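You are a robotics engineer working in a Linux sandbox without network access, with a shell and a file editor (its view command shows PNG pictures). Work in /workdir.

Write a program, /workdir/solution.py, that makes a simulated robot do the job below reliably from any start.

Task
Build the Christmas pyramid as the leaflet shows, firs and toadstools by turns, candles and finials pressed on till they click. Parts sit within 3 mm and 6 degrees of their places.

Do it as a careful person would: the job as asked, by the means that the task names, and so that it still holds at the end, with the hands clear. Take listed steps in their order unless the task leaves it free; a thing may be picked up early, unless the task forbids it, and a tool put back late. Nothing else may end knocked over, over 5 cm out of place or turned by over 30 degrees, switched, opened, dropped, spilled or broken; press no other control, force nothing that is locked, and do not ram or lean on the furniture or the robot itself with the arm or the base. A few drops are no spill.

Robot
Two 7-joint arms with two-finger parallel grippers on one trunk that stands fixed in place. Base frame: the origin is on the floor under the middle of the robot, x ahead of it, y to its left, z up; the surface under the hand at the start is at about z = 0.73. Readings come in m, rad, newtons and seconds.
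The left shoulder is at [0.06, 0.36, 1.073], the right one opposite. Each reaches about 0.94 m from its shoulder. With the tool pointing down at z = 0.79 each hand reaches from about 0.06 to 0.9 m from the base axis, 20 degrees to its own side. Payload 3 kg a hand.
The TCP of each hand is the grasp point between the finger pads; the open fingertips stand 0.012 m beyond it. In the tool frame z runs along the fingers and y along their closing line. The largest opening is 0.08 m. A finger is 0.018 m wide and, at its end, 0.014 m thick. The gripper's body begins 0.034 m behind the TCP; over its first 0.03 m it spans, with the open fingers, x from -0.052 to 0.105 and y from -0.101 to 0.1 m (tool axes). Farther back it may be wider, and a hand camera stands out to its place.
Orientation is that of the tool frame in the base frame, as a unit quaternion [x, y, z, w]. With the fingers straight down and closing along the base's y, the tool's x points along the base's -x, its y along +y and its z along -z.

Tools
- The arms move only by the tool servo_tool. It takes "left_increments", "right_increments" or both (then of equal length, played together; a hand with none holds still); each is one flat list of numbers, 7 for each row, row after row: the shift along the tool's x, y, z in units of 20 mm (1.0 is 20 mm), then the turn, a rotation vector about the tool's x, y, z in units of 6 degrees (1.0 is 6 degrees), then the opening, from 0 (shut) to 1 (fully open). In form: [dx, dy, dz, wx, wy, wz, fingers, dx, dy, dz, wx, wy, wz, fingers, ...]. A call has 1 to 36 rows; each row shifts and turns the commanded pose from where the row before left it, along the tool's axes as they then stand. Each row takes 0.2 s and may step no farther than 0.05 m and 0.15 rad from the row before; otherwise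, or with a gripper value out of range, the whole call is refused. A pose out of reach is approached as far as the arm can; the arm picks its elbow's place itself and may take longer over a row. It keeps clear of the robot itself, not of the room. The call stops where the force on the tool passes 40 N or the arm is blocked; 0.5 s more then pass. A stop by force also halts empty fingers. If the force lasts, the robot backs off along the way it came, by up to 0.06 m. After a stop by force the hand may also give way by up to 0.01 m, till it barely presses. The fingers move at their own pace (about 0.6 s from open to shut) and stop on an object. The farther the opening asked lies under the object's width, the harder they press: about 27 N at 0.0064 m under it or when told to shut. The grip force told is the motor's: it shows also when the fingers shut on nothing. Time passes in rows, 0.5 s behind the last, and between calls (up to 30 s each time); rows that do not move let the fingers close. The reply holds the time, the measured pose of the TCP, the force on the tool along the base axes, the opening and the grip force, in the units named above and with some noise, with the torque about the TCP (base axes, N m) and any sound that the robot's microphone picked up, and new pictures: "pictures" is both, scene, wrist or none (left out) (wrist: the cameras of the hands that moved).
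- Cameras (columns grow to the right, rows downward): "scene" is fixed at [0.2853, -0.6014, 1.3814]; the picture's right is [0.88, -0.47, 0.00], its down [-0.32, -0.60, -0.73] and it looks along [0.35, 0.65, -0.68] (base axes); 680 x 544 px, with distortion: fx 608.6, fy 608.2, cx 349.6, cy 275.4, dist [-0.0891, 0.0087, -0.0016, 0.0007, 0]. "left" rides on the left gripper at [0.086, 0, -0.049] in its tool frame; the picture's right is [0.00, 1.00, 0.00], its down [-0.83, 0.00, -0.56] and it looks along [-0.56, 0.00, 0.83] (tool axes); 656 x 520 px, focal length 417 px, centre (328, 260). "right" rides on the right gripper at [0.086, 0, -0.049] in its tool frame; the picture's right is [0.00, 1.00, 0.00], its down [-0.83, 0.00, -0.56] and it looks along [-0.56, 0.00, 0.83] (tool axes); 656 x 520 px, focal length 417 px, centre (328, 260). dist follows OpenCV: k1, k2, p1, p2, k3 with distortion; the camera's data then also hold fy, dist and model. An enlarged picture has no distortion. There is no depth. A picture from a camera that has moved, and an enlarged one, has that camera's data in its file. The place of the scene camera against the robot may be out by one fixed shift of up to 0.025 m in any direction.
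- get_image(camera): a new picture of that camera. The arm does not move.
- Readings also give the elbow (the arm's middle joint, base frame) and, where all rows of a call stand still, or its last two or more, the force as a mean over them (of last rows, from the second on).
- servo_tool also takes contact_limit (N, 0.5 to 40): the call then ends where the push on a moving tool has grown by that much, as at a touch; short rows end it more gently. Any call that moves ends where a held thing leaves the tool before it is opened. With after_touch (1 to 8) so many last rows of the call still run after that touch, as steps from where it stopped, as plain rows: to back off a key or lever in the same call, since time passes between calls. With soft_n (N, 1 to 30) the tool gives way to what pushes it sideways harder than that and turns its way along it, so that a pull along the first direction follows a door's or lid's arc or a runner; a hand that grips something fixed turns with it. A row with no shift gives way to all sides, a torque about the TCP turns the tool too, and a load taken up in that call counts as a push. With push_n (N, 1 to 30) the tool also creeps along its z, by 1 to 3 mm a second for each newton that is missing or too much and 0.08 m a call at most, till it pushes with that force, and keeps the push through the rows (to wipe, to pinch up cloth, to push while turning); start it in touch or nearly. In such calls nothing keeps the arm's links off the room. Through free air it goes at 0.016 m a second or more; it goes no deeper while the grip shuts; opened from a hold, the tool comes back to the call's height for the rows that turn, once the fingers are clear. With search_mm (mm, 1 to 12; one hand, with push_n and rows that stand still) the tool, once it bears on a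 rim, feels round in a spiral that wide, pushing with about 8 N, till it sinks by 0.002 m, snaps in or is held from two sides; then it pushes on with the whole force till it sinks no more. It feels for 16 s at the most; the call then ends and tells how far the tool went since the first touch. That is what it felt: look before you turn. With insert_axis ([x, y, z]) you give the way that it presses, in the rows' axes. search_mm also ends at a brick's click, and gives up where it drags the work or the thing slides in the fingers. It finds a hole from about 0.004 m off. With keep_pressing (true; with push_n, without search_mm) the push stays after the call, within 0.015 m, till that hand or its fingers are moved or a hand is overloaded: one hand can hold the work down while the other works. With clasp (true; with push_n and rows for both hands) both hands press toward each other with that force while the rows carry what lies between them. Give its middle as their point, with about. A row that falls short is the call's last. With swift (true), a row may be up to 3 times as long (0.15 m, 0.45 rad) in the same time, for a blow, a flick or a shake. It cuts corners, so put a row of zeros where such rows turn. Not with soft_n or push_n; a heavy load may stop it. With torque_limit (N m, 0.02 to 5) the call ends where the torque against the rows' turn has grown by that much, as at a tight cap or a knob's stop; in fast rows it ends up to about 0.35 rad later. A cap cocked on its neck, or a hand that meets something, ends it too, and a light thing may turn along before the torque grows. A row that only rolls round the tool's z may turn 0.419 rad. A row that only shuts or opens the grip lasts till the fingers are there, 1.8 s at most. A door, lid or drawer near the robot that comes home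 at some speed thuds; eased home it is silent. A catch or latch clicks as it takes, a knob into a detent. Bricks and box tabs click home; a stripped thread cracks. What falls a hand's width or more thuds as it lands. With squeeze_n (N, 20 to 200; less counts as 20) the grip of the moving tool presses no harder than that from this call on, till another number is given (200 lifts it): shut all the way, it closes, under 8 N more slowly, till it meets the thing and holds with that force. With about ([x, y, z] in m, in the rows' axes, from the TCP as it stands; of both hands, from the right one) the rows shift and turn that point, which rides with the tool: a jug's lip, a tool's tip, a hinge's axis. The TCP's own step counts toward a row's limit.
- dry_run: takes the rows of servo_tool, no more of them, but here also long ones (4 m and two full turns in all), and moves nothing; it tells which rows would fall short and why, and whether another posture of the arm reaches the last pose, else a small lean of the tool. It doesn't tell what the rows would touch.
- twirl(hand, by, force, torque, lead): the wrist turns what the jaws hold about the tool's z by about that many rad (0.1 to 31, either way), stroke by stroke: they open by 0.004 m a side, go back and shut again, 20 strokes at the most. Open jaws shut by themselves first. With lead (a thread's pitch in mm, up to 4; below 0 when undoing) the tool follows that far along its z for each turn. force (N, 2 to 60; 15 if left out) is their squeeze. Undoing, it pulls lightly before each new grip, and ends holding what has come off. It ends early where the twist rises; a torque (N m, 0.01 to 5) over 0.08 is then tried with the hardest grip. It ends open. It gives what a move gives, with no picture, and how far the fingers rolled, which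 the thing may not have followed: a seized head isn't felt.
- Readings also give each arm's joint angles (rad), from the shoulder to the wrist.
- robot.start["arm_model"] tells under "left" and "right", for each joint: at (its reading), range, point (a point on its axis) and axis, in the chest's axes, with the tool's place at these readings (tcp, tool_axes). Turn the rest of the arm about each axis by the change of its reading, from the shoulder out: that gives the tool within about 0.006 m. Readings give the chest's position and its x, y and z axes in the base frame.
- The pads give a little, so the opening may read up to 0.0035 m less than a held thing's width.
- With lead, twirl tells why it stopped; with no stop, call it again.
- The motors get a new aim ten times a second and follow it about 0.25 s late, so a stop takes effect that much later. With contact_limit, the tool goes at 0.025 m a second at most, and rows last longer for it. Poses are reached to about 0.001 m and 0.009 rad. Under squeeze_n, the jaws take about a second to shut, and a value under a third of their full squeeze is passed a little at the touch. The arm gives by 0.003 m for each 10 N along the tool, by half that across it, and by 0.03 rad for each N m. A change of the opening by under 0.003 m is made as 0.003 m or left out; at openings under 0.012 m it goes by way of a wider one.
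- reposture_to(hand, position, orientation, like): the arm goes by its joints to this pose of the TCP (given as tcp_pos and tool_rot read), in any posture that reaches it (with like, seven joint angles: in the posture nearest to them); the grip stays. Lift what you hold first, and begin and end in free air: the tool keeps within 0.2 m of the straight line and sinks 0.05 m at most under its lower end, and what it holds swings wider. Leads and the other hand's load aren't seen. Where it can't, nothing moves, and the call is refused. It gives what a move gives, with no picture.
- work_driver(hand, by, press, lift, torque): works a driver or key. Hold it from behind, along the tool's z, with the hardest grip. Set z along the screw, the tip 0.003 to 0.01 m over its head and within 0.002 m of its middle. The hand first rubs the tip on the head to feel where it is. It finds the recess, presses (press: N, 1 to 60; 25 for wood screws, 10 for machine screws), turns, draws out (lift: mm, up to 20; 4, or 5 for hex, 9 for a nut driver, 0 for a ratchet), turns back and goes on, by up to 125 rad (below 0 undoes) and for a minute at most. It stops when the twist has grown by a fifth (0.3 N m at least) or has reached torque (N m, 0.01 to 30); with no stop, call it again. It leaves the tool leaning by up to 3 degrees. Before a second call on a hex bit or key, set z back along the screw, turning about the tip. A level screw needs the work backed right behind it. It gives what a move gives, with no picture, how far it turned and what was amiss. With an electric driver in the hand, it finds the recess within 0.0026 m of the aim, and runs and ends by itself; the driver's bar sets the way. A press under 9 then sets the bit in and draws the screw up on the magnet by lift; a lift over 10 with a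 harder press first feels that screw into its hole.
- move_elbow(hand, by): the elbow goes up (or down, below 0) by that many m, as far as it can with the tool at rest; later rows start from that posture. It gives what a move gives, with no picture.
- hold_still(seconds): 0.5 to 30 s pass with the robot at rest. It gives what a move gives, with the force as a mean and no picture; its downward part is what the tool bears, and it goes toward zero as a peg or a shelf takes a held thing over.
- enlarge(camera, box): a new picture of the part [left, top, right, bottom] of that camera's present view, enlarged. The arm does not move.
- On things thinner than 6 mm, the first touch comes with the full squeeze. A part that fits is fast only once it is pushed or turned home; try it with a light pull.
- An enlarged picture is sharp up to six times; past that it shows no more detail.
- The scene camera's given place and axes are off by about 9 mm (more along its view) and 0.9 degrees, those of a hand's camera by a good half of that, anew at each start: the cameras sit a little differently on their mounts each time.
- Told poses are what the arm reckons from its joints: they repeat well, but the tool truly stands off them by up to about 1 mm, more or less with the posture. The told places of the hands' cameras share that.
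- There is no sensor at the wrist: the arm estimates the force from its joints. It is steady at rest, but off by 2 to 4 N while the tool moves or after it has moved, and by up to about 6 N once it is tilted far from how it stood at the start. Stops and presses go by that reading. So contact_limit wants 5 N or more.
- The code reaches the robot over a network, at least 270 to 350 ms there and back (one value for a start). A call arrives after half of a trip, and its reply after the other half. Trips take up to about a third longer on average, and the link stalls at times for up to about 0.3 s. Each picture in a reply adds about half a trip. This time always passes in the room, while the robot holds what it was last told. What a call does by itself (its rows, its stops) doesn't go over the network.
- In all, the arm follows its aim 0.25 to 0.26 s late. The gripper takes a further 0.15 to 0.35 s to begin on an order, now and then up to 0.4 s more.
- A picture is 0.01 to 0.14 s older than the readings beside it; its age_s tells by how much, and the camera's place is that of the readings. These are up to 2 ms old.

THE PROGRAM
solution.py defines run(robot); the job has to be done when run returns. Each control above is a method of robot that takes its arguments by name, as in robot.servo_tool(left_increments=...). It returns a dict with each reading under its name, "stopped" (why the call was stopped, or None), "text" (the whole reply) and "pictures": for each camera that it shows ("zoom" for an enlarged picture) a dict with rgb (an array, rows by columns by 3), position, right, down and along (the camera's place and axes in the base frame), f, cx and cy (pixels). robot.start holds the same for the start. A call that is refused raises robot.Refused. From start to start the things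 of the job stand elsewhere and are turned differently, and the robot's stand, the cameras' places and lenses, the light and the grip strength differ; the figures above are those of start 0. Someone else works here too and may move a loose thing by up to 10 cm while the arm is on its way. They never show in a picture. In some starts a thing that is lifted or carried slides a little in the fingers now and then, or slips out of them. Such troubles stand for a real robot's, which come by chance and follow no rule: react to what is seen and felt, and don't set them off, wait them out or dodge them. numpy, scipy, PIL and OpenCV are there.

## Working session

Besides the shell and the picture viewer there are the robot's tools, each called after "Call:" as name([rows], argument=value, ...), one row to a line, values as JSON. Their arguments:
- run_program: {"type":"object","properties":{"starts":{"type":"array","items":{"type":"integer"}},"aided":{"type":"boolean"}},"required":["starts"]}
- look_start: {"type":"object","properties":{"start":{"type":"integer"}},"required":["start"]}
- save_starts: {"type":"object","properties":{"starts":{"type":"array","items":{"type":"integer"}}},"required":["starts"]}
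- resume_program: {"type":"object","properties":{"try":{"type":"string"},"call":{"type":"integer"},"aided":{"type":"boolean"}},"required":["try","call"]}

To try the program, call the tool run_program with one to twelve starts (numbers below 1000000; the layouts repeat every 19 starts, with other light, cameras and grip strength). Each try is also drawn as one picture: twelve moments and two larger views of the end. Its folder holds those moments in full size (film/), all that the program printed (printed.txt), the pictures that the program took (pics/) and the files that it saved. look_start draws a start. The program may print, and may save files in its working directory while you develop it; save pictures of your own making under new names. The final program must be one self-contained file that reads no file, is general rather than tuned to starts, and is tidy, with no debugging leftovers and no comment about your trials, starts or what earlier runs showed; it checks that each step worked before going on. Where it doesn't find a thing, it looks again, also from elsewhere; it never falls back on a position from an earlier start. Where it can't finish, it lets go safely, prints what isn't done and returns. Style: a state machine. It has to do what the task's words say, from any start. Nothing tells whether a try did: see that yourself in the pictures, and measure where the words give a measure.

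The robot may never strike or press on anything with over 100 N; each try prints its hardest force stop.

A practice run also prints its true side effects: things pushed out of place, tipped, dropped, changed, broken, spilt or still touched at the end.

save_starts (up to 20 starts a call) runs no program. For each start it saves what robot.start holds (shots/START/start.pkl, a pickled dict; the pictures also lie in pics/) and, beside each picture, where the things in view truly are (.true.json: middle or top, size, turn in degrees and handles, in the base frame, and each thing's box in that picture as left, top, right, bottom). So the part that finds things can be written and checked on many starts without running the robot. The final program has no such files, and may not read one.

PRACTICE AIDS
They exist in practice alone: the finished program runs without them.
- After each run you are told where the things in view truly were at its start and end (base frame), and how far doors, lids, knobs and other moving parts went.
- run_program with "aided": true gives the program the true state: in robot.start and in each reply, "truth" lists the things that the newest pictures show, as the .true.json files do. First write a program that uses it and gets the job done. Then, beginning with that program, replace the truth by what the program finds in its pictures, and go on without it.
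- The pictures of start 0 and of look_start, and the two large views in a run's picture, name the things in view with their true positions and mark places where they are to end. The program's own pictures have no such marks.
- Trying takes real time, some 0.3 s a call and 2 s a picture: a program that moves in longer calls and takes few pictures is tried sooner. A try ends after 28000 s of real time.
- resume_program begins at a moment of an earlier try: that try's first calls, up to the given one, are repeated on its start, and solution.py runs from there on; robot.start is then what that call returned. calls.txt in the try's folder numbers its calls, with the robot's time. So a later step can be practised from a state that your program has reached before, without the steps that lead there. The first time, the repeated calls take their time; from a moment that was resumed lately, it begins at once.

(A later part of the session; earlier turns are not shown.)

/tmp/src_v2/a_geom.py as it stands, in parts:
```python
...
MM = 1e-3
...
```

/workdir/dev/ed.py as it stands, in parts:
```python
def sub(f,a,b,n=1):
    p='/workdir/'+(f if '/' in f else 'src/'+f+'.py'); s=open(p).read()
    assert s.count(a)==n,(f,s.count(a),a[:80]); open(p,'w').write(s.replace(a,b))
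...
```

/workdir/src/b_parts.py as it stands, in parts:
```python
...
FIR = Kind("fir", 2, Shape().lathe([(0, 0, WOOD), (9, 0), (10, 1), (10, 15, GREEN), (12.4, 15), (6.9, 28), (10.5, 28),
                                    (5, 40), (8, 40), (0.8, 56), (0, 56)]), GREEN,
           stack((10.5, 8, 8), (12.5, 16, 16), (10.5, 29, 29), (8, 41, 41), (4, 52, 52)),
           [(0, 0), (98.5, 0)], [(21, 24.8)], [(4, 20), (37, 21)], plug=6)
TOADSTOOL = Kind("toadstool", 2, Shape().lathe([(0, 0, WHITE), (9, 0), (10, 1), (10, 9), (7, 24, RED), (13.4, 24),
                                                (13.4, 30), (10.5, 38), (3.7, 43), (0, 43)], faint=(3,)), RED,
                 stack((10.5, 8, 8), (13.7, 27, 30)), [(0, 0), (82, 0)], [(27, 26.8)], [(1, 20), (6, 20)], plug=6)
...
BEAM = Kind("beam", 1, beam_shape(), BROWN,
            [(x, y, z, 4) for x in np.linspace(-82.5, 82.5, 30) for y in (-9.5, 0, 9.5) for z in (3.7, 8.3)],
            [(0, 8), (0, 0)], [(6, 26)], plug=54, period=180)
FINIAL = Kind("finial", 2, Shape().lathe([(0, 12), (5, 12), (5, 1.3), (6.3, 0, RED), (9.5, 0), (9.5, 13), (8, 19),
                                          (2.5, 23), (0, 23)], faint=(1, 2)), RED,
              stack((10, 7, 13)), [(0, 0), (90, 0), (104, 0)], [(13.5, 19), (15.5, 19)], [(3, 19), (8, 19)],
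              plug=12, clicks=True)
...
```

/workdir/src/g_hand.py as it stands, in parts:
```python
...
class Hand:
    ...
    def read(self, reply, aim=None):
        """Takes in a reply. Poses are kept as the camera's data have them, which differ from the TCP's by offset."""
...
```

```bash
cd /workdir && grep -n "def aim" -A48 src/h_job.py; grep -n "def close_look" -A62 src/*.py
```

```text
359:    def aim(self):
360-        """Brings the part to just over its place, correcting by what the camera shows."""
361-        hand, kind, slot = self.hand, self.hand.load.kind, self.carry.goal.slot
362-        self.observe()
363-        lowest = self.wanted(0)
364-        if (self.planner.hand_room(lowest[None], hand.opening + 4 * MM, self.scene.balls(hand.load)) < -3 * MM
365-                or not hand.chain.solve(lowest, hand.joints, in_need=True)[1]):
366-            raise Trouble(f"as the {kind.name} sits in the fingers, the hand cannot bring it home")
367-        for height in ([kind.plug + 4 * MM] + [28 * MM] * (kind is BEAM)) if slot else ():
368-            for slack in np.array([2, 2, 3, 3.5]) * MM:
369-                wanted = self.wanted(height)
370-                over = shifted(wanted, UP * max(0, hand.aim[2, 3] - wanted[2, 3]) * 0.6)
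371-                hand.glide((over, 5 * MM), (wanted, 5 * MM), picture=True, contact_limit=TOUCH)
372-                self.watch(hand)
373-                self.observe()
374-                now, goal = hand.tool @ hand.grasp, self.wanted(height) @ hand.grasp
375-                if norm((now - goal)[:3, 3] * (1, 1, 0.4)) < slack and apart(now, goal)[1] < 2 * DEG:
376-                    break
377-            else:
378-                raise Trouble(f"the {kind.name} does not come to rest over its place")
379-        return self.insert
380-
381-    def height(self):
382-        """How far the held part is over its goal."""
383-        return self.hand.tool[2, 3] - self.wanted(0)[2, 3]
384-
385-    def stuck(self):
386-        hand, slack = self.hand, min(3 * MM, self.hand.load.kind.plug / 4)
387-        return self.carry.goal.slot and hand.holding and not hand.clicked and self.height() > slack
388-
389-    def insert(self):
390-        """Lowers the part till it sits. Caught on a rim, it is pushed a little harder, or else feels for the hole."""
391-        hand, kind, slot = self.hand, self.hand.load.kind, self.carry.goal.slot
392-        hand.clicked = False
393-        above = self.wanted(min(self.height(), kind.plug + 3 * MM if slot else 0.03))
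394-        home = self.wanted(-1.5 * MM if slot else -0.5 * MM)
395-        hand.glide((above, 5 * MM), (self.wanted(5 * MM), 3 * MM), (home, 1.7 * MM), contact_limit=TOUCH)
396-        if self.stuck():
397-            hand.glide((self.wanted(-2 * MM), 2 * MM), contact_limit=NUDGE)
398-        if self.stuck() and self.tries:
399-            hand.feel(10)
400-        if not self.stuck() or kind.clicks and self.height() < kind.plug / 2:
401-            return self.press if slot and kind.clicks else self.release
402-        self.tries += 1
403-        if self.tries > 2:
404-            raise Trouble(f"the {kind.name} stops {self.height() / MM:.0f} mm short of its place")
405-        hand.glide((self.wanted(kind.plug + 6 * MM), 4 * MM))
406-        return self.aim
407-
src/d_find.py:514:    def close_look(self, thing, view):
src/d_find.py-515-        """Finds a loose thing and the rings beside it anew in a view from near by; tells whether it shows there."""
src/d_find.py-516-        search = Search(thing.kind, [view], self.others(thing))
src/d_find.py-517-        found = search.confirm(thing, leaning=0.5 if thing.pose[2, 2] > math.cos(1.5 * DEG) else 4)
src/d_find.py-518-        rivals = [search.confirm(thing, rough=True)] if found.score < 0.7 or thing.kind is FINIAL else []
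src/d_find.py-519-        if max(rival.score for rival in rivals + [found]) < 0.55:
src/d_find.py-520-            rivals.append(search.best(self.spots(search, thing.heart, 0.13), thing.kind.rests, 0.65))
src/d_find.py-521-        for rival in filter(None, rivals):
src/d_find.py-522-            if rival.score > found.score + 0.08:
src/d_find.py-523-                found = rival
src/d_find.py-524-        if found.score < 0.45:
src/d_find.py-525-            return False
src/d_find.py-526-        self.adopt(thing, found)
src/d_find.py-527-        for ring in self.rings:
src/d_find.py-528-            if norm(ring.heart - thing.heart) < 0.06 and thing.shape is not thing.kind.potted:
src/d_find.py-529-                Fit([(ring, view)], [([ring], Play(ring.pose, (2, 2, 0), 0))], self.things)
src/d_find.py-530-        return True
src/d_find.py-531-
src/d_find.py-532-    def follow_twist(self, views):
src/d_find.py-533-        """Turns the turntable to where the views show its figures."""
src/d_find.py-534-        figures, angles = self.placed(FIR, TOADSTOOL), np.arange(-180, 180, 3) * DEG
src/d_find.py-535-        if figures:
src/d_find.py-536-            axis, known = figures[0].slot.holder.pose, [thing for thing in self.things if thing not in figures]
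src/d_find.py-537-            odds = sum(Search(figure.kind, views, known).evidence(axis @ spun(angles) @ inverse(axis) @ figure.pose, 70)
src/d_find.py-538-                       for figure in figures)
src/d_find.py-539-            best = np.argmax(odds - 0.15 * np.minimum(np.abs(angles), 0.7))
src/d_find.py-540-            if odds[best] > 0:
src/d_find.py-541-                self.twist(angles[best])
src/d_find.py-542-
src/d_find.py-543-    def revise(self, thing, views, known):
src/d_find.py-544-        """Checks a thing against the views, if they show it. A pyramid that has been shifted is followed."""
src/d_find.py-545-        search = Search(thing.kind, views, [other for other in known if other is not thing])
src/d_find.py-546-        if thing.kind is LEAFLET or thing.kind.clicks and thing.fast or search.votes(thing.pose[None], 200)[1][0] < 0.9:
src/d_find.py-547-            return
src/d_find.py-548-        found = search.confirm(thing)
src/d_find.py-549-        if thing in self.built[:1]:
src/d_find.py-550-            if found.score < 0.5:
src/d_find.py-551-                search = Search(FOOT, views, [other for other in known if other not in self.built])
src/d_find.py-552-                found = search.best(self.ground.spots(search.pitch, thing.heart, 0.15), FOOT.rests, 0.3) or found
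src/d_find.py-553-            if found.score > 0.3:
src/d_find.py-554-                self.move(thing, matched(thing.pose, found.pose, False) @ inverse(thing.pose))
src/d_find.py-555-                self.straighten()
src/d_find.py-556-        elif thing.slot:
src/d_find.py-557-            agreed, shown = np.ravel(search.votes(thing.pose[None], 200, known))
src/d_find.py-558-            misfit = found.score < 0.5 or norm(found.heart - thing.heart) > 7 * MM
src/d_find.py-559-            if misfit and shown > 0.6 and agreed < 0.25 * shown:
src/d_find.py-560-                self.forget(thing)
src/d_find.py-561-        elif found.score < 0.6:
src/d_find.py-562-            self.forget(thing)
src/d_find.py-563-        else:
src/d_find.py-564-            self.settle(found)
src/d_find.py-565-            self.adopt(thing, found)
src/d_find.py-566-
src/d_find.py-567-    def take_stock(self, views, held=None, leaning=False):
src/d_find.py-568-        """Brings the things up to date with the views: drops those that are gone and looks for those missing.
src/d_find.py-569-
src/d_find.py-570-        Views past a load show too little to take a part off the pyramid's list.
src/d_find.py-571-        """
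src/d_find.py-572-        for thing in dict.fromkeys(self.built + self.things):
src/d_find.py-573-            if thing in self.others(held) and not (held and thing.slot):
src/d_find.py-574-                self.revise(thing, views, self.others(held))
src/d_find.py-575-            if thing in self.built[:1]:
src/d_find.py-576-                self.follow_twist(views)
```

```bash
cd /workdir && cat dev/t91.py; ls src; wc -l src/*
```

```text
exec(open('/workdir/dev/lib.py').read())
import re,os
# close looks from perturbed starts: how often do they end wrong?
kindname=sys.argv[1]; N=int(sys.argv[2]); most=int(sys.argv[3])
cases=[]
for run in sorted(os.listdir('runs')):
    f='runs/%s/log.txt'%run
    if run[:3]<'030' or not os.path.exists(f) or not os.path.exists('runs/%s/ground.pkl'%run): continue
    L=open(f).read().split('\n'); call=None
    for i,l in enumerate(L):
        m=re.match(r'LOWER t=\d+ call (\d+) view (\d+)',l)
        if m and L[i-1].strip().startswith(kindname+' err'): cases.append((run,int(m[1]),int(m[2])))
rng=np.random.default_rng(0); cases=[cases[i] for i in rng.permutation(len(cases))[:most]]
bad=0; tot=0; scores=[]; t0=time.time()
for run,call,n in cases:
    try: sc,S=scene_of(run,'s%03d_lower'%call)
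    except Exception as e: continue
    v=RV(run,n); K={k.name:k for k in Scene.KINDS}[kindname]
    t=min(sc.loose(K),key=lambda t:norm(t.heart[:2]-v.tool[:2,3])); true=t.pose.copy(); sh=t.shape; h=t.heart
    scores.append(Search(K,[v],sc.others(t)).confirm(t).score); out=[]
    for k in range(N):
        d=heading(rng.uniform(0,6.3))*rng.uniform(3,12)*MM
        t.pose=pose(h+d)@spin(rng.normal()*8*DEG)@pose(-h)@true; t.shape=sh
        ok=sc.close_look(t,v); dist,ang=apart(true,matched(true,t.pose,K.turned)); tot+=1
        if not ok or norm(t.heart-h)>3.5*MM or ang>20*DEG: bad+=1; out.append((ok,round(norm(d)/MM),round(norm(t.heart-h)/MM),round(ang/DEG)))
    if out: print(run,call,n,'%.2f'%scores[-1],out)
print(kindname,'bad',bad,'of',tot,'scores',np.percentile(scores,(0,10,25,50))*100,'time %.2f'%((time.time()-t0)/tot))
a_geom.py
b_parts.py
c_fit.py
d_find.py
e_arm.py
f_plan.py
g_hand.py
h_job.py
   272 src/a_geom.py
   144 src/b_parts.py
   327 src/c_fit.py
   604 src/d_find.py
   145 src/e_arm.py
   437 src/f_plan.py
   105 src/g_hand.py
   528 src/h_job.py
  2562 total
```

```bash
cd /workdir && grep -n "def best" -A34 src/d_find.py; grep -n "def confirm" -A30 src/d_find.py; grep -n "def spots" -A14 src/d_find.py; cat dev/ed.py; cat mk.py
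```

```text
250:    def best(self, spots, rests, least=0.55, unlikely=lambda point: False):
251-        """The best confirmed thing clear of the known ones, or None. At unlikely points it has to fit well."""
252-        poses, found = self.guesses(spots, rests), []
253-        hearts = poses[:, :3, :3] @ self.kind.heart + poses[:, :3, 3]
254-        ways = poses[:, :3, 0 if self.kind in (BEAM, LEAFLET) else 2]
255-        fresh = self.evidence(poses, 70) > -0.25
256-        while fresh.any() and len(found) < 8:
257-            k = np.argmax(fresh)
258-            alike = np.abs(ways @ ways[k]) if self.kind is BEAM else ways @ ways[k] + 2 * (self.kind is FINIAL)
259-            fresh &= (norm(hearts - hearts[k]) > 3.5 * self.pitch) | (alike < 0.85)
260-            thing = self.confirm(Thing(self.kind, self.sharpen(poses[k])), rough=True)
261-            if (any(ball_gap(thing.balls[None], other.balls)[0] < -14 * MM for other in self.known)
262-                    or thing.score < 0.73 and unlikely(thing.heart)):
263-                thing.score = 0.0
264-            found.append(thing)
265-            if thing.score > max(0.7, 0.88 - 0.04 * len(found)):
266-                break
267-        best = max(found, key=lambda item: item.score, default=None)
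268-        return best if best and best.score > least else None
269-
270-
271-def refit(thing, view, others, poses, play):
272-    """Fits a thing that is most likely at its pose, but may be at one of the other poses; gives the quality."""
273-    if thing.kind.period:
274-        poses = np.vstack([poses, thing.pose @ spun(np.arange(-45, 46, 3) * DEG)])
275-    scores = edge_scores(thing, [view], poses, others, blur=2)
276-    ends = poses[:, :3, :3] @ (thing.shape.corners[[0, -1]]).T + poses[:, :3, 3:]
277-    starts, tried = [thing.pose], []
278-    for _ in range(2):
279-        best = np.argmax(scores)
280-        starts.append(poses[best])
281-        scores[np.abs(ends - ends[best]).max((1, 2)) < 4 * MM] = -1
282-    for bonus, thing.pose in zip((0.04, 0, 0), starts):
283-        quality = Fit([(thing, view)], [([thing], play)], others, 2.5 * MM).quality(thing)
284-        tipped = min(angle_between(starts[0][:3, 2], thing.pose[:3, 2]), 5 * DEG)
210:    def confirm(self, guess, rough=False, leaning=4):
211-        """A copy of the guessed thing that is fitted to the edges, with a score from 0 to 1."""
212-        kind, thing = self.kind, Thing(self.kind, guess.pose, guess.shape)
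213-        shown = [np.mean(view.lookup(mask, thing.balls[:, :3])) / norm(view.eye - thing.heart)
214-                 for view, mask in zip(self.views, self.masks)]
215-        views = [self.views[k] for k in np.argsort(shown)[:-5:-1] if shown[k] > 0.3 * max(shown)]
216-        leaning *= {FOOT: 0.08, LEAFLET: 0.25, FINIAL: 0.5, BEAM: 2.5}.get(kind, 1)
217-
218-        def fit(item, reach):
219-            plays = [([item], Play(pose(item.heart), (4, 4, 3 if len(views) > 1 else 1), (leaning, leaning, 10)))]
220-            plays += [([view], Play(view.tool, 0.5, 0)) for view in views[1:]]
221-            done = Fit([(item, view) for view in views], plays, self.known, reach)
222-            for view in views[1:]:
223-                view.pose = done.first[view]
224-            return done.quality(item)
225-
226-        if not views:
227-            return thing
228-        if kind in (FOOT, TURNTABLE) and rough:
229-            steps = np.mgrid[-8:9, -8:9, :1].reshape(3, -1).T * kind.size / 35
230-            poses = shifted(np.tile(thing.pose, (len(steps), 1, 1)), steps)
231-            thing.pose = poses[np.argmax(edge_scores(thing, views, poses, self.known, blur=2.5))]
232-            fit(thing, self.pitch)
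233-            turned = [thing.pose @ spin(angle) for angle in np.arange(0, kind.period, 6 * DEG)]
234-            thing.pose = max(turned, key=lambda at: edge_scores(Body(kind.shape, at), views[:2], at[None], blur=2)[0])
235-        trials = lookalikes(thing) if rough else [thing]
236-        for trial in trials:
237-            fit(trial, 1.5 * self.pitch)
238-            trial.score = fit(trial, 1.5 * MM)
239-            tilt = angle_between(UP, trial.pose[:3, 2])
240-            if kind is FINIAL and min(abs(tilt - rest) for rest, _ in kind.rests) > 8 * DEG:
89:    def spots(self, pitch, near=None, within=0.0):
90-        """Points on the table and the boards at about that pitch; all of them, or those near a point."""
91-        step = max(1, round(pitch / self.CELL))
92-        points = self.points[::step, ::step][self.table[::step, ::step] > 0]
93-        return points if near is None else points[norm(points[:, :2] - near[:2]) < within]
94-
95-    def flat(self, points):
96-        """How far each point is from the nearest step or edge."""
97-        steps = cv2.morphologyEx(np.float32(self.ceiling), cv2.MORPH_GRADIENT, np.ones((3, 3))) > MM
98-        return self.read(cv2.distanceTransform(self.table & ~steps, cv2.DIST_L2, 5), points) * self.CELL
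99-
100-    def read(self, grid, points):
101-        cells = np.clip(np.round((points[..., :2] - self.CORNER) / self.CELL), 0, np.array(self.CELLS) - 1).astype(int)
102-        return grid[cells[..., 0], cells[..., 1]]
103-
--
490:    def spots(self, search, near=None, within=0.0):
491-        """Points on which the searched kind may lie: on the ground, the foot and the turntable, and in its places."""
492-        spots = [self.ground.spots(search.pitch)] + [slot.pose[None, :3, 3] for slot in self.slots(search.kind)]
493-        for thing in self.placed(FOOT, TURNTABLE):
494-            radius, top = (0.092, FOOT_TOP) if thing.kind is FOOT else (0.054, DISC_TOP)
495-            spots.append(self.ground.spots(search.pitch, thing.pose[:3, 3], radius))
496-            spots[-1][:, 2] = thing.pose[2, 3] + top * MM
497-        spots = np.vstack(spots)
498-        return spots if near is None else spots[norm(spots[:, :2] - near[:2]) < within]
499-
500-    def unlikely(self, point):
501-        """Whether a part was looked for there in vain before, or the point is far from the boards and the foot."""
502-        feet = [thing.heart for thing in self.things if thing.kind is FOOT]
503-        far = feet and norm(point - feet[0]) > 0.25 and self.ground.read(self.ground.offboard, point) > 0.11
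504-        return far or any(norm(point - ghost) < 0.02 for ghost in self.ghosts)
def sub(f,a,b,n=1):
    p='/workdir/'+(f if '/' in f else 'src/'+f+'.py'); s=open(p).read()
    assert s.count(a)==n,(f,s.count(a),a[:80]); open(p,'w').write(s.replace(a,b))
def between(f,a,b,new):
    p='/workdir/'+(f if '/' in f else 'src/'+f+'.py'); s=open(p).read(); assert s.count(a)==1,(f,s.count(a),a); i=s.index(a); j=s.index(b,i+1) if b else len(s)
    open(p,'w').write(s[:i]+new+s[j:])
# usage: mk.py final | dev [stop_after] [run_dir snapshot]
import sys,pickle,base64,glob
src=''.join(open('/workdir/src/'+f+'.py').read() for f in('a_geom','b_parts','c_fit','d_find','e_arm','f_plan','g_hand','h_job'))
if sys.argv[1]=='dev':
    src=src.replace('''            print(f"The {thing.kind.name} is in place.")\n''','')+open('/workdir/dev/hook.py').read()+'STOP_AFTER=%d\n'%int((sys.argv[2:] or [0])[0])
    if len(sys.argv)>3:
        d=dict(ground=pickle.load(open(sys.argv[3]+'/ground.pkl','rb')),snap=pickle.load(open(glob.glob(sys.argv[3]+'/s%03d_choose.pkl'%int(sys.argv[4]))[0],'rb')))
        src+='import base64\nRESUME=pickle.loads(base64.b64decode(%r))\n'%base64.b64encode(pickle.dumps(d))
    else: src+='RESUME=None\n'
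open('/workdir/solution.py','w').write(src); compile(src,'s','exec')
```

```bash
cd /workdir && sed -n 1,358p src/h_job.py
```

```text
# ------------------------------------------------------------------ the job

STEPS = (FOOT, TURNTABLE, *[FIR, TOADSTOOL] * 2, *[PILLAR] * 2, *[CANDLE] * 4, BEAM, *[FINIAL] * 2, VANE)
# The views of a hand's tour: shifts from the middle of the work, bearing (both toward the hand's side), tilt, distance.
TOUR = ((0, 0, -45, 0, 0.34), (0, 0.04, 20, -15, 0.34), (-0.03, 0.24, 35, -5, 0.38), (-0.04, 0.38, 5, -20, 0.40),
        (-0.03, 0.28, -30, -10, 0.38))
MOST_EFFORTS = 50
TOUCH, NUDGE, PRESS = 8, 15, 32


class Job:
    """The state machine. Each state does one step, checks it, and returns the next state."""

    def __init__(self, robot):
        self.robot, self.hands = robot, [Hand(robot, name) for name in HANDS]
        self.scene = self.planner = self.middle = self.carry = None
        self.hand, self.way, self.doubt = self.hands[0], None, None
        self.efforts = self.searches = self.tries = 0

    def run(self):
        state = self.orient
        while state:
            try:
                state = state()
            except (Trouble, self.robot.Refused) as trouble:
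                print(f"{state.__name__}: {trouble}")
                self.efforts += 1
                state = None if state in (self.give_up, self.finish) else self.recover
            if self.efforts >= MOST_EFFORTS:
                self.efforts, state = 0, state and self.give_up
        built = self.scene.built if self.scene else ()
        undone = collections.Counter(STEPS) - collections.Counter(thing.kind for thing in built if thing.fast)
        names = ", ".join(f"{count} {kind.name}" for kind, count in undone.items())
        print(f"Not done: {names}" if undone else "The pyramid is built.")

    # -------------------------------------------------------------- getting about

    def travel(self, hand, joints):
        barred = []
        while len(barred) < 6:
            route = self.planner.route(hand, joints, barred)
            if route is None:
                break
            try:
                for posture in route:
                    hand.swing(posture)
                    if hand.stopped:
                        self.doubt = hand.tool[:3, 3]
                    self.watch(hand)
                return
            except self.robot.Refused:
                barred.append(posture)
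        raise Trouble(f"the {hand.name} arm finds no free route")

    @staticmethod
    def watch(hand):
        """Checks that a move through free air ran its course, and that the load is still held."""
        if hand.load and not hand.holding:
            raise Trouble(f"the {hand.load.kind.name} has left the fingers")
        if hand.stopped:
            raise Trouble(f"the {hand.name} arm was stopped: {hand.stopped}")

    def park(self, hand, aside=0.5):
        at = pose((0.36, aside * hand.side, 1.1), tool_frame(0, 0))
        if norm(hand.tool[:3, 3] - at[:3, 3]) > 0.03:
            self.travel(hand, hand.chain.solve(at)[0][0])

    def use(self, hand):
        """Makes that hand the working one and takes the other out of its way."""
        self.hand = hand
        self.park(self.hands[hand is self.hands[0]])

    def tour(self, hand, middle, stops, turned=0):
        self.use(hand)
        views = []
        for dx, dy, bearing, tilt, distance in stops:
            point = middle + (dx, dy * hand.side, 0)
            joints = self.planner.viewpoint(hand, point, (bearing + turned) * hand.side * DEG, tilt * DEG, distance)
            if joints is not None and self.planner.route(hand, joints) is not None:
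                self.travel(hand, joints)
                room = self.planner.hand_room(hand.tool[None], WIDE_OPEN, self.planner.obstacles(hand))
                if hand.jaws < 0.9 * WIDE_OPEN and not hand.load and room > TRAVEL_GAP:
                    hand.set_jaws(WIDE_OPEN)
                views.append(hand.glance())
        return views

    def hover(self, way):
        """Takes the empty hand to over its work, with the jaws no wider than needed, and takes a picture there."""
        self.use(way.hand)
        if way.hand.jaws > way.opening + 10 * MM:
            way.hand.set_jaws(way.opening)
        self.travel(way.hand, way.joints)
        way.hand.set_jaws(way.opening, picture=True)

    # -------------------------------------------------------------- states: finding the parts

    def orient(self):
        """Finds the table, and roughly the middle of the work, in the pictures of the start."""
        views = [hand.view or hand.glance() for hand in self.hands]
        for view in views:
            seat_by_fingers([view])
        self.scene = Scene(Ground(views))
        self.scene.ground.ceiling[:] = TABLE_TOP + TALLEST
        self.planner = Planner(self.scene, self.hands)
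        search = Search(FOOT, views, [])
        spots = self.scene.ground.spots(search.pitch)
        guesses = search.guesses(spots, FOOT.rests)
        self.middle = search.sharpen(guesses[0])[:3, 3] if len(guesses) else spots.mean(0)
        return self.survey

    def calibrate(self, hand):
        """Finds the foot with this hand's camera, and on it how the camera sits; gives the views taken."""
        for aside in (0, 0.06, -0.2, 0.25):
            point = self.middle + (0, aside, 0)
            views = self.tour(hand, point, TOUR[:2])
            if len(views) == 2:
                seat_by_fingers(views)
                search = Search(FOOT, views, [])
                foot = search.best(self.scene.ground.spots(search.pitch, point, 0.2), FOOT.rests, 0.4)
                mount, quality = seat_by_foot(views, foot) if foot else (None, 0)
                if quality > 0.65:
                    hand.mount, hand.cast = mount, np.mean([view.cast for view in views], 0)
                    self.middle = foot.pose[:3, 3]
                    return views
        raise Trouble(f"the {hand.name} camera does not find the foot")

    def survey(self):
        """Looks over the table with both hands, makes the two arms agree on where the foot is, and finds the parts."""
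        tours = [(hand, self.calibrate(hand), self.middle, self.tour(hand, self.middle, TOUR[2:]))
                 for hand in self.hands[::-1]]
        views = []
        for hand, first, middle, rest in tours:
            step = (tours[0][2] + tours[1][2]) / 2 - middle
            hand.bias, hand.view = hand.bias + step * (norm(step) < 4 * MM), None
            views += [hand.develop(view.picture, view.opening) for view in first + rest]
        self.scene.ground = Ground(views)
        self.scene.take_stock(views)
        self.scene.ground.add_rails(views, self.scene.things)
        return self.choose

    def review(self):
        """Looks from three sides at a spot where things were not as expected."""
        hand, point, self.doubt = self.hand, np.append(self.doubt[:2], TABLE_TOP + 0.02), None
        if not hand.load and point[1] * hand.side < -0.1:
            hand = self.hands[hand is self.hands[0]]
        views = self.tour(hand, point, [(0, 0, bearing, -10, 0.32) for bearing in (-50, 0, 40)])
        self.scene.take_stock(views, hand.load)
        return self.choose

    def search(self):
        """Looks for missing parts all over the table, each time from other sides."""
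        self.searches += 1
        if self.searches > 3:
            print("Not found: " + ", ".join(kind.name for kind in self.scene.missing()))
            return self.give_up
        views = [view for hand in sorted(self.hands, key=lambda item: item is not self.hand)
                 for view in self.tour(hand, self.middle, TOUR, (12, -25, 30)[self.searches - 1])]
        self.scene.take_stock(views)
        if self.scene.missing():
            self.scene.take_stock(views, leaning=True)
        return self.choose

    # -------------------------------------------------------------- states: moving a part

    def choose(self):
        """Plans the next step of the leaflet."""
        scene, held, self.way, self.carry, self.tries = self.scene, self.hand.load, None, None, 0
        self.efforts += 1
        done = collections.Counter(thing.kind for thing in scene.built)
        due = (kind for k, kind in enumerate(STEPS) if STEPS[:k + 1].count(kind) > done[kind])
        kind = held.kind if held else next(due, None)
        while self.hand.pops:
            scene.loosen(self.hand.pops.pop())
        unpressed = [thing for thing in scene.built if not thing.fast]
        if self.doubt is not None:
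            return self.review
        if unpressed and not held:
            self.carry = self.planner.tamping(unpressed[0])
            if self.carry:
                return self.approach
        if not held and scene.missing() and (self.searches < 1 or kind and not scene.loose(kind)):
            return self.search
        if kind is None:
            return self.inspect
        if not held and scene.seated(kind):
            scene.build_in(*scene.seated(kind))
            return self.choose
        if kind is FOOT:
            self.carry = self.planner.foot_move()
        else:
            early = not held and not scene.placed(PILLAR)
            self.carry = early and self.planner.rescue() or self.planner.next_move(kind)
        if kind is FOOT and not self.carry and not held:
            scene.build_in(scene.loose(FOOT)[0], None)
            return self.choose
        if not self.carry and held and held.refusals:
            return self.unload
        if not self.carry:
            self.refuse(held or min(scene.loose(kind), key=lambda thing: thing.refusals))
        if held:
            return self.convey
        return self.gauge if kind is BEAM and self.carry.goal.slot else self.approach

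    def refuse(self, thing):
        """Has a part that cannot be moved looked at again. If that is no help, it may not be there at all."""
        reason = f"no way is free to move the {thing.kind.name}"
        thing.refusals += 1
        if thing.refusals > 2:
            self.scene.ghosts.append(thing.heart)
            self.lose(thing, reason)
        self.doubt, self.hand.trust = thing.heart, 2
        raise Trouble(reason)

    def gauge(self):
        """Looks from two sides where the rod's tip stands, since the beam will hide it from the hand."""
        middle = self.scene.built[0].pose[:3, 3] + UP * 0.13
        views = self.tour(self.carry.pick.hand, middle, [(0, 0, bearing, 10, 0.3) for bearing in (-50, 10)])
        if views and not self.scene.measure_sway(views):
            self.doubt = middle
            raise Trouble("the rod does not show as expected")
        return self.approach

    def approach(self):
        """Goes over the part and checks that it lies as it was seen."""
        thing, way = self.carry.thing, self.carry.pick
        self.hover(way)
        before, view = thing.pose, way.hand.view
        if thing not in self.scene.built and thing.exposure(view) < 0.25:
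            view = next(iter(self.tour(way.hand, thing.heart, [(0, 0, 0, -10, 0.26)])), view)
            self.hover(way)
        if thing in self.scene.built:
            self.sight()
        elif not self.scene.close_look(thing, view):
            self.scene.ghosts.append(thing.heart)
            self.lose(thing, f"the {thing.kind.name} is not where it was")
        motion = matched(before, thing.pose, thing.kind.turned) @ inverse(before)
        distance, angle = apart(way.tool, motion @ way.tool)
        if distance > 5 * MM or angle > 8 * DEG:
            self.doubt, self.carry = thing.heart if distance > 15 * MM else None, None
            raise Trouble(f"the {thing.kind.name} lies {distance / MM:.0f} mm and {angle / DEG:.0f} degrees off")
        moved = motion @ way.tool
        way.tool = pose(moved[:3, 3], way.tool[:3, :3]) if thing.upright and thing.kind.turned else moved
        if hand_gap(way.tool[None], way.opening, self.scene.balls(thing)) < -1 * MM:
            raise Trouble(f"there is no room for the fingers beside the {thing.kind.name}")
        self.way = way
        return self.lower if way.opening else self.tamp

    def lose(self, thing, reason):
        self.scene.forget(thing)
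        self.doubt, self.searches = thing.heart, 0
        raise Trouble(reason)

    def sight(self):
        """Fits the pyramid to the hand's view, as far as that shows it."""
        view = self.hand.look()
        if max(thing.exposure(view) for thing in self.scene.built) > 0.2 and not self.scene.sight(view):
            self.doubt = self.scene.built[0].heart
            raise Trouble("the pyramid does not show as expected")

    def lower(self):
        """Goes down till the part is between the fingers."""
        hand, thing, way = self.hand, self.carry.thing, self.way
        hand.glide((shifted(way.tool, UP * way.rise * 0.8), 5 * MM), (shifted(way.tool, UP * 6 * MM), 5 * MM),
                   (way.tool, 3 * MM), contact_limit=TOUCH)
        if hand.tool[2, 3] - way.tool[2, 3] > 3 * MM:
            tips = [(x, side * (way.opening / 2 / MM + 14), 12, 0) for x in (-7, 7) for side in (-1, 1)]
            thing.bumps.append(carried(hand.tool, np.array(tips) * MM))
            raise Trouble(f"the fingers met something {(hand.tool[2, 3] - way.tool[2, 3]) / MM:.0f} mm over the grasp")
        return self.grip if self.carry.shove is None else self.shove

    def shove(self):
        """Pushes the part aside between the open fingers, and looks where it has come to lie."""
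        hand, thing, step = self.hand, self.carry.thing, self.carry.shove
        slack = (self.way.opening - self.way.grasp.width) / 2
        hand.glide((shifted(hand.aim, step + unit(step) * slack), 2.5 * MM), contact_limit=TOUCH)
        self.rise(picture=True)
        thing.pose = shifted(thing.pose, step)
        thing.failures[hand, self.carry.pick.grasp] += 1
        if not self.scene.close_look(thing, hand.view):
            self.lose(thing, f"the {thing.kind.name} does not show where it was pushed")
        return self.choose

    def grip(self):
        """Shuts the fingers on the part."""
        hand, thing, way = self.hand, self.carry.thing, self.way
        hand.set_jaws(0)
        if not -5 * MM < hand.opening - way.grasp.width < 2.5 * MM:
            raise Trouble(f"the fingers shut to {hand.opening / MM:.0f} mm on the {thing.kind.name}")
        if self.carry.twist:
            return self.twist
        taken = inverse(hand.tool) @ way.tool @ inverse(way.grasp.tool)
        taken = shifted(taken, (0, -(inverse(hand.tool) @ way.tool)[1, 3], 0))
        hand.load, hand.width, hand.trust, hand.clicked = thing, way.grasp.width, 3 * way.grasp.firm, False
        thing.shape, thing.bumps = thing.kind.shape, []
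        hand.grasp = matched(inverse(hand.tool) @ thing.pose, taken, thing.kind.turned)
        return self.lift

    def twist(self):
        """Turns the turntable so that a free seat comes within reach."""
        hand, turntable = self.hand, self.carry.thing
        hand.glide(*[(tool, 0.02) for tool in twist_path(hand.aim, turntable, self.carry.twist)])
        self.watch(hand)
        self.scene.twist(self.carry.twist)
        hand.set_jaws(self.way.opening)
        self.rise(picture=True)
        self.sight()
        return self.choose

    def rise(self, picture=False):
        """Goes straight up to where the hand hovers over its present work."""
        hand, way = self.hand, self.way
        top = shifted(hand.aim, UP * max(0, way.tool[2, 3] + way.rise - hand.aim[2, 3]))
        hand.glide((blend(hand.aim, top, 0.3), 5 * MM), (top, 12 * MM), picture=picture)
        self.way = None
        self.watch(hand)

    def lift(self):
        self.rise()
        return self.convey

    def convey(self):
        """Carries the part to over its goal."""
        self.travel(self.hand, self.carry.place.joints)
        self.way = self.carry.place
        return self.aim

    def check_grasp(self):
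        """Measures in a picture how the part sits in the fingers; tells whether it shows there, unless it is hidden."""
        hand, thing = self.hand, self.hand.load
        view, others = hand.look(), self.scene.others(thing)
        thing.pose = view.tool @ hand.grasp
        if thing.exposure(view, others) < 0.5 * thing.exposure(view):
            return True
        shown = refit_held(thing, view, others) > (0.45 if thing.kind in (FOOT, VANE) else 0.6)
        if shown:
            hand.grasp = inverse(view.tool) @ thing.pose
        return shown

    def observe(self):
        """Measures in one picture how the part sits in the fingers, and where the pyramid stands."""
        shown = self.check_grasp()
        self.watch(self.hand)
        if self.carry.goal.slot and not shown:
            self.hand.trust = 0
            raise Trouble(f"the {self.hand.load.kind.name} does not show in the fingers as expected")
        if self.carry.goal.slot:
            self.sight()

    def wanted(self, height):
        """The tool's pose that holds the part at that height over its goal."""
        hand, goal = self.hand, self.carry.goal
        at = goal.slot.pose if goal.slot else goal.pose
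        if goal.slot and hand.load.kind is BEAM:
            at = self.scene.beam_target(over_rod=height > 45 * MM)
        return matched(hand.tool @ hand.grasp, shifted(at, UP * height), hand.load.kind.turned) @ inverse(hand.grasp)
```

```bash
cd /workdir && export OMP_NUM_THREADS=1 OPENBLAS_NUM_THREADS=1 && cp -r src dev/src_v5 && cat dev/lib.py | head -20 && python3 - <<'E'
exec(open('dev/ed.py').read())
sub('h_job','''        for height in ([kind.plug + 4 * MM] + [28 * MM] * (kind is BEAM)) if slot else ():''','''        for height in ([kind.plug + 4 * MM] + [47 * MM, 28 * MM] * (kind is BEAM)) if slot else ():''')
sub('d_find','''        if max(rival.score for rival in rivals + [found]) < 0.55:
''','''        if max(rival.score for rival in rivals + [found]) < (0.78 if thing.kind is FINIAL else 0.55):
''')
E
(time timeout 560 python3 dev/t91.py finial 4 50) 2>&1 | tail -20
```

```text
import pickle,sys,time,glob,zlib,types
for _f in ('a_geom','b_parts','c_fit','d_find','e_arm','f_plan','g_hand','h_job'): exec(open(f'/workdir/src/{_f}.py').read())
np.set_printoptions(precision=1,suppress=True,linewidth=170)
def load(f): return pickle.load(open(f,'rb'))
KN={'pyramid foot':FOOT,'pyramid turntable':TURNTABLE,'little fir':FIR,'toadstool':TOADSTOOL,'cross beam':BEAM,'turned pillar':PILLAR,'vane wheel':VANE,'red finial':FINIAL,'pyramid candle':CANDLE}
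def RV(run,n,mount=None,cast=None):
    d=load('/workdir/runs/%s/v%03d.pkl'%(run,n)); pic=dict(d['pic']); pic['rgb']=cv2.imdecode(pic['rgb'],1)
    v=View(pic,d['opening'],d['mount'] if mount is None else mount,d['cast'] if cast is None else cast,d.get('bias',np.zeros(3))); v.truth=d['truth']; v.n=n; v.call=d['call']; v.mount=d['mount']; return v
def draw(view,bodies,others=(),sc=1,col=(0,255,255)):
    im=cv2.resize(view.rgb[:,:,::-1],None,fx=sc,fy=sc,interpolation=cv2.INTER_CUBIC).copy()
    for b in bodies:
        l,n,_=visible_edges(b,view,list(bodies)+list(others),most=500)
        for u in (view.project(apply(b.pose,l))+.5)*sc-.5:
            x,y=int(round(u[0])),int(round(u[1]))
            if 0<=x<im.shape[1] and 0<=y<im.shape[0]: im[y,x]=col
    return im
def tile(ims,cols,f='/workdir/view/a.png',sc=1):
    ims=[cv2.resize(i,None,fx=sc,fy=sc,interpolation=cv2.INTER_AREA) for i in ims]; ims+=[ims[0]*0]*(-len(ims)%cols)
    cv2.imwrite(f,np.vstack([np.hstack(ims[i:i+cols]) for i in range(0,len(ims),cols)]))
PAL=np.array([(0,0,0),(0,0,255),(0,255,0),(80,200,255),(20,70,140),(255,255,255),(200,90,60),(70,110,70)],np.float32)
finial bad 0 of 200 scores [79.9 88.4 90.9 92.4] time 1.17

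real	3m55.974s
user	3m39.756s
sys	0m3.088s
```

```bash
cd /workdir && export OMP_NUM_THREADS=1 OPENBLAS_NUM_THREADS=1 && (timeout 560 python3 dev/t91.py toadstool 4 40 > /tmp/t_toad.txt 2>&1 &) ; timeout 560 python3 dev/t91.py fir 4 40 > /tmp/t_fir.txt 2>&1; sleep 15; tail -20 /tmp/t_toad.txt /tmp/t_fir.txt 2>/dev/null || (tail -n 20 /tmp/t_toad.txt; tail -n 20 /tmp/t_fir.txt)
```

```text
030_start319 71 37 0.97 [(True, 8, 9, 14)]
030_start321 129 60 0.91 [(True, 5, 5, 8)]
037_start352 87 37 0.95 [(False, 12, 12, 0), (False, 12, 12, 0), (False, 10, 10, 0)]
toadstool bad 5 of 160 scores [76.7 87.7 93.8 95.2] time 0.49
030_start316 71 38 0.81 [(True, 5, 5, 2)]
fir bad 1 of 160 scores [81.4 87.9 94.7 96.6] time 0.46
```

```bash
cd /workdir && export OMP_NUM_THREADS=1 OPENBLAS_NUM_THREADS=1 && python3 - <<'E'
exec(open('dev/ed.py').read())
sub('d_find','''(0.78 if thing.kind is FINIAL else 0.55):''','''(0.78 if thing.kind in (FINIAL, FIR, TOADSTOOL) else 0.55):''')
E
(timeout 560 python3 dev/t91.py toadstool 4 40 > /tmp/t_toad.txt 2>&1 &) ; timeout 560 python3 dev/t91.py fir 4 40 > /tmp/t_fir.txt 2>&1; sleep 25; cat /tmp/t_toad.txt /tmp/t_fir.txt
```

```text
037_start352 87 37 0.95 [(False, 12, 12, 0), (False, 12, 12, 0), (False, 10, 10, 0)]
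toadstool bad 3 of 160 scores [76.7 87.7 93.8 95.2] time 0.48
fir bad 0 of 160 scores [81.4 87.9 94.7 96.6] time 0.45
```

```bash
cd /workdir && python3 mk.py final && cp solution.py dev/final_v6.py && diff dev/final_v5.py solution.py; awk 'length>120' solution.py | wc -l
```

```text
1262c1262
<         if max(rival.score for rival in rivals + [found]) < 0.55:
---
>         if max(rival.score for rival in rivals + [found]) < (0.78 if thing.kind in (FINIAL, FIR, TOADSTOOL) else 0.55):
2401c2401
<         for height in ([kind.plug + 4 * MM] + [28 * MM] * (kind is BEAM)) if slot else ():
---
>         for height in ([kind.plug + 4 * MM] + [47 * MM, 28 * MM] * (kind is BEAM)) if slot else ():
0
```

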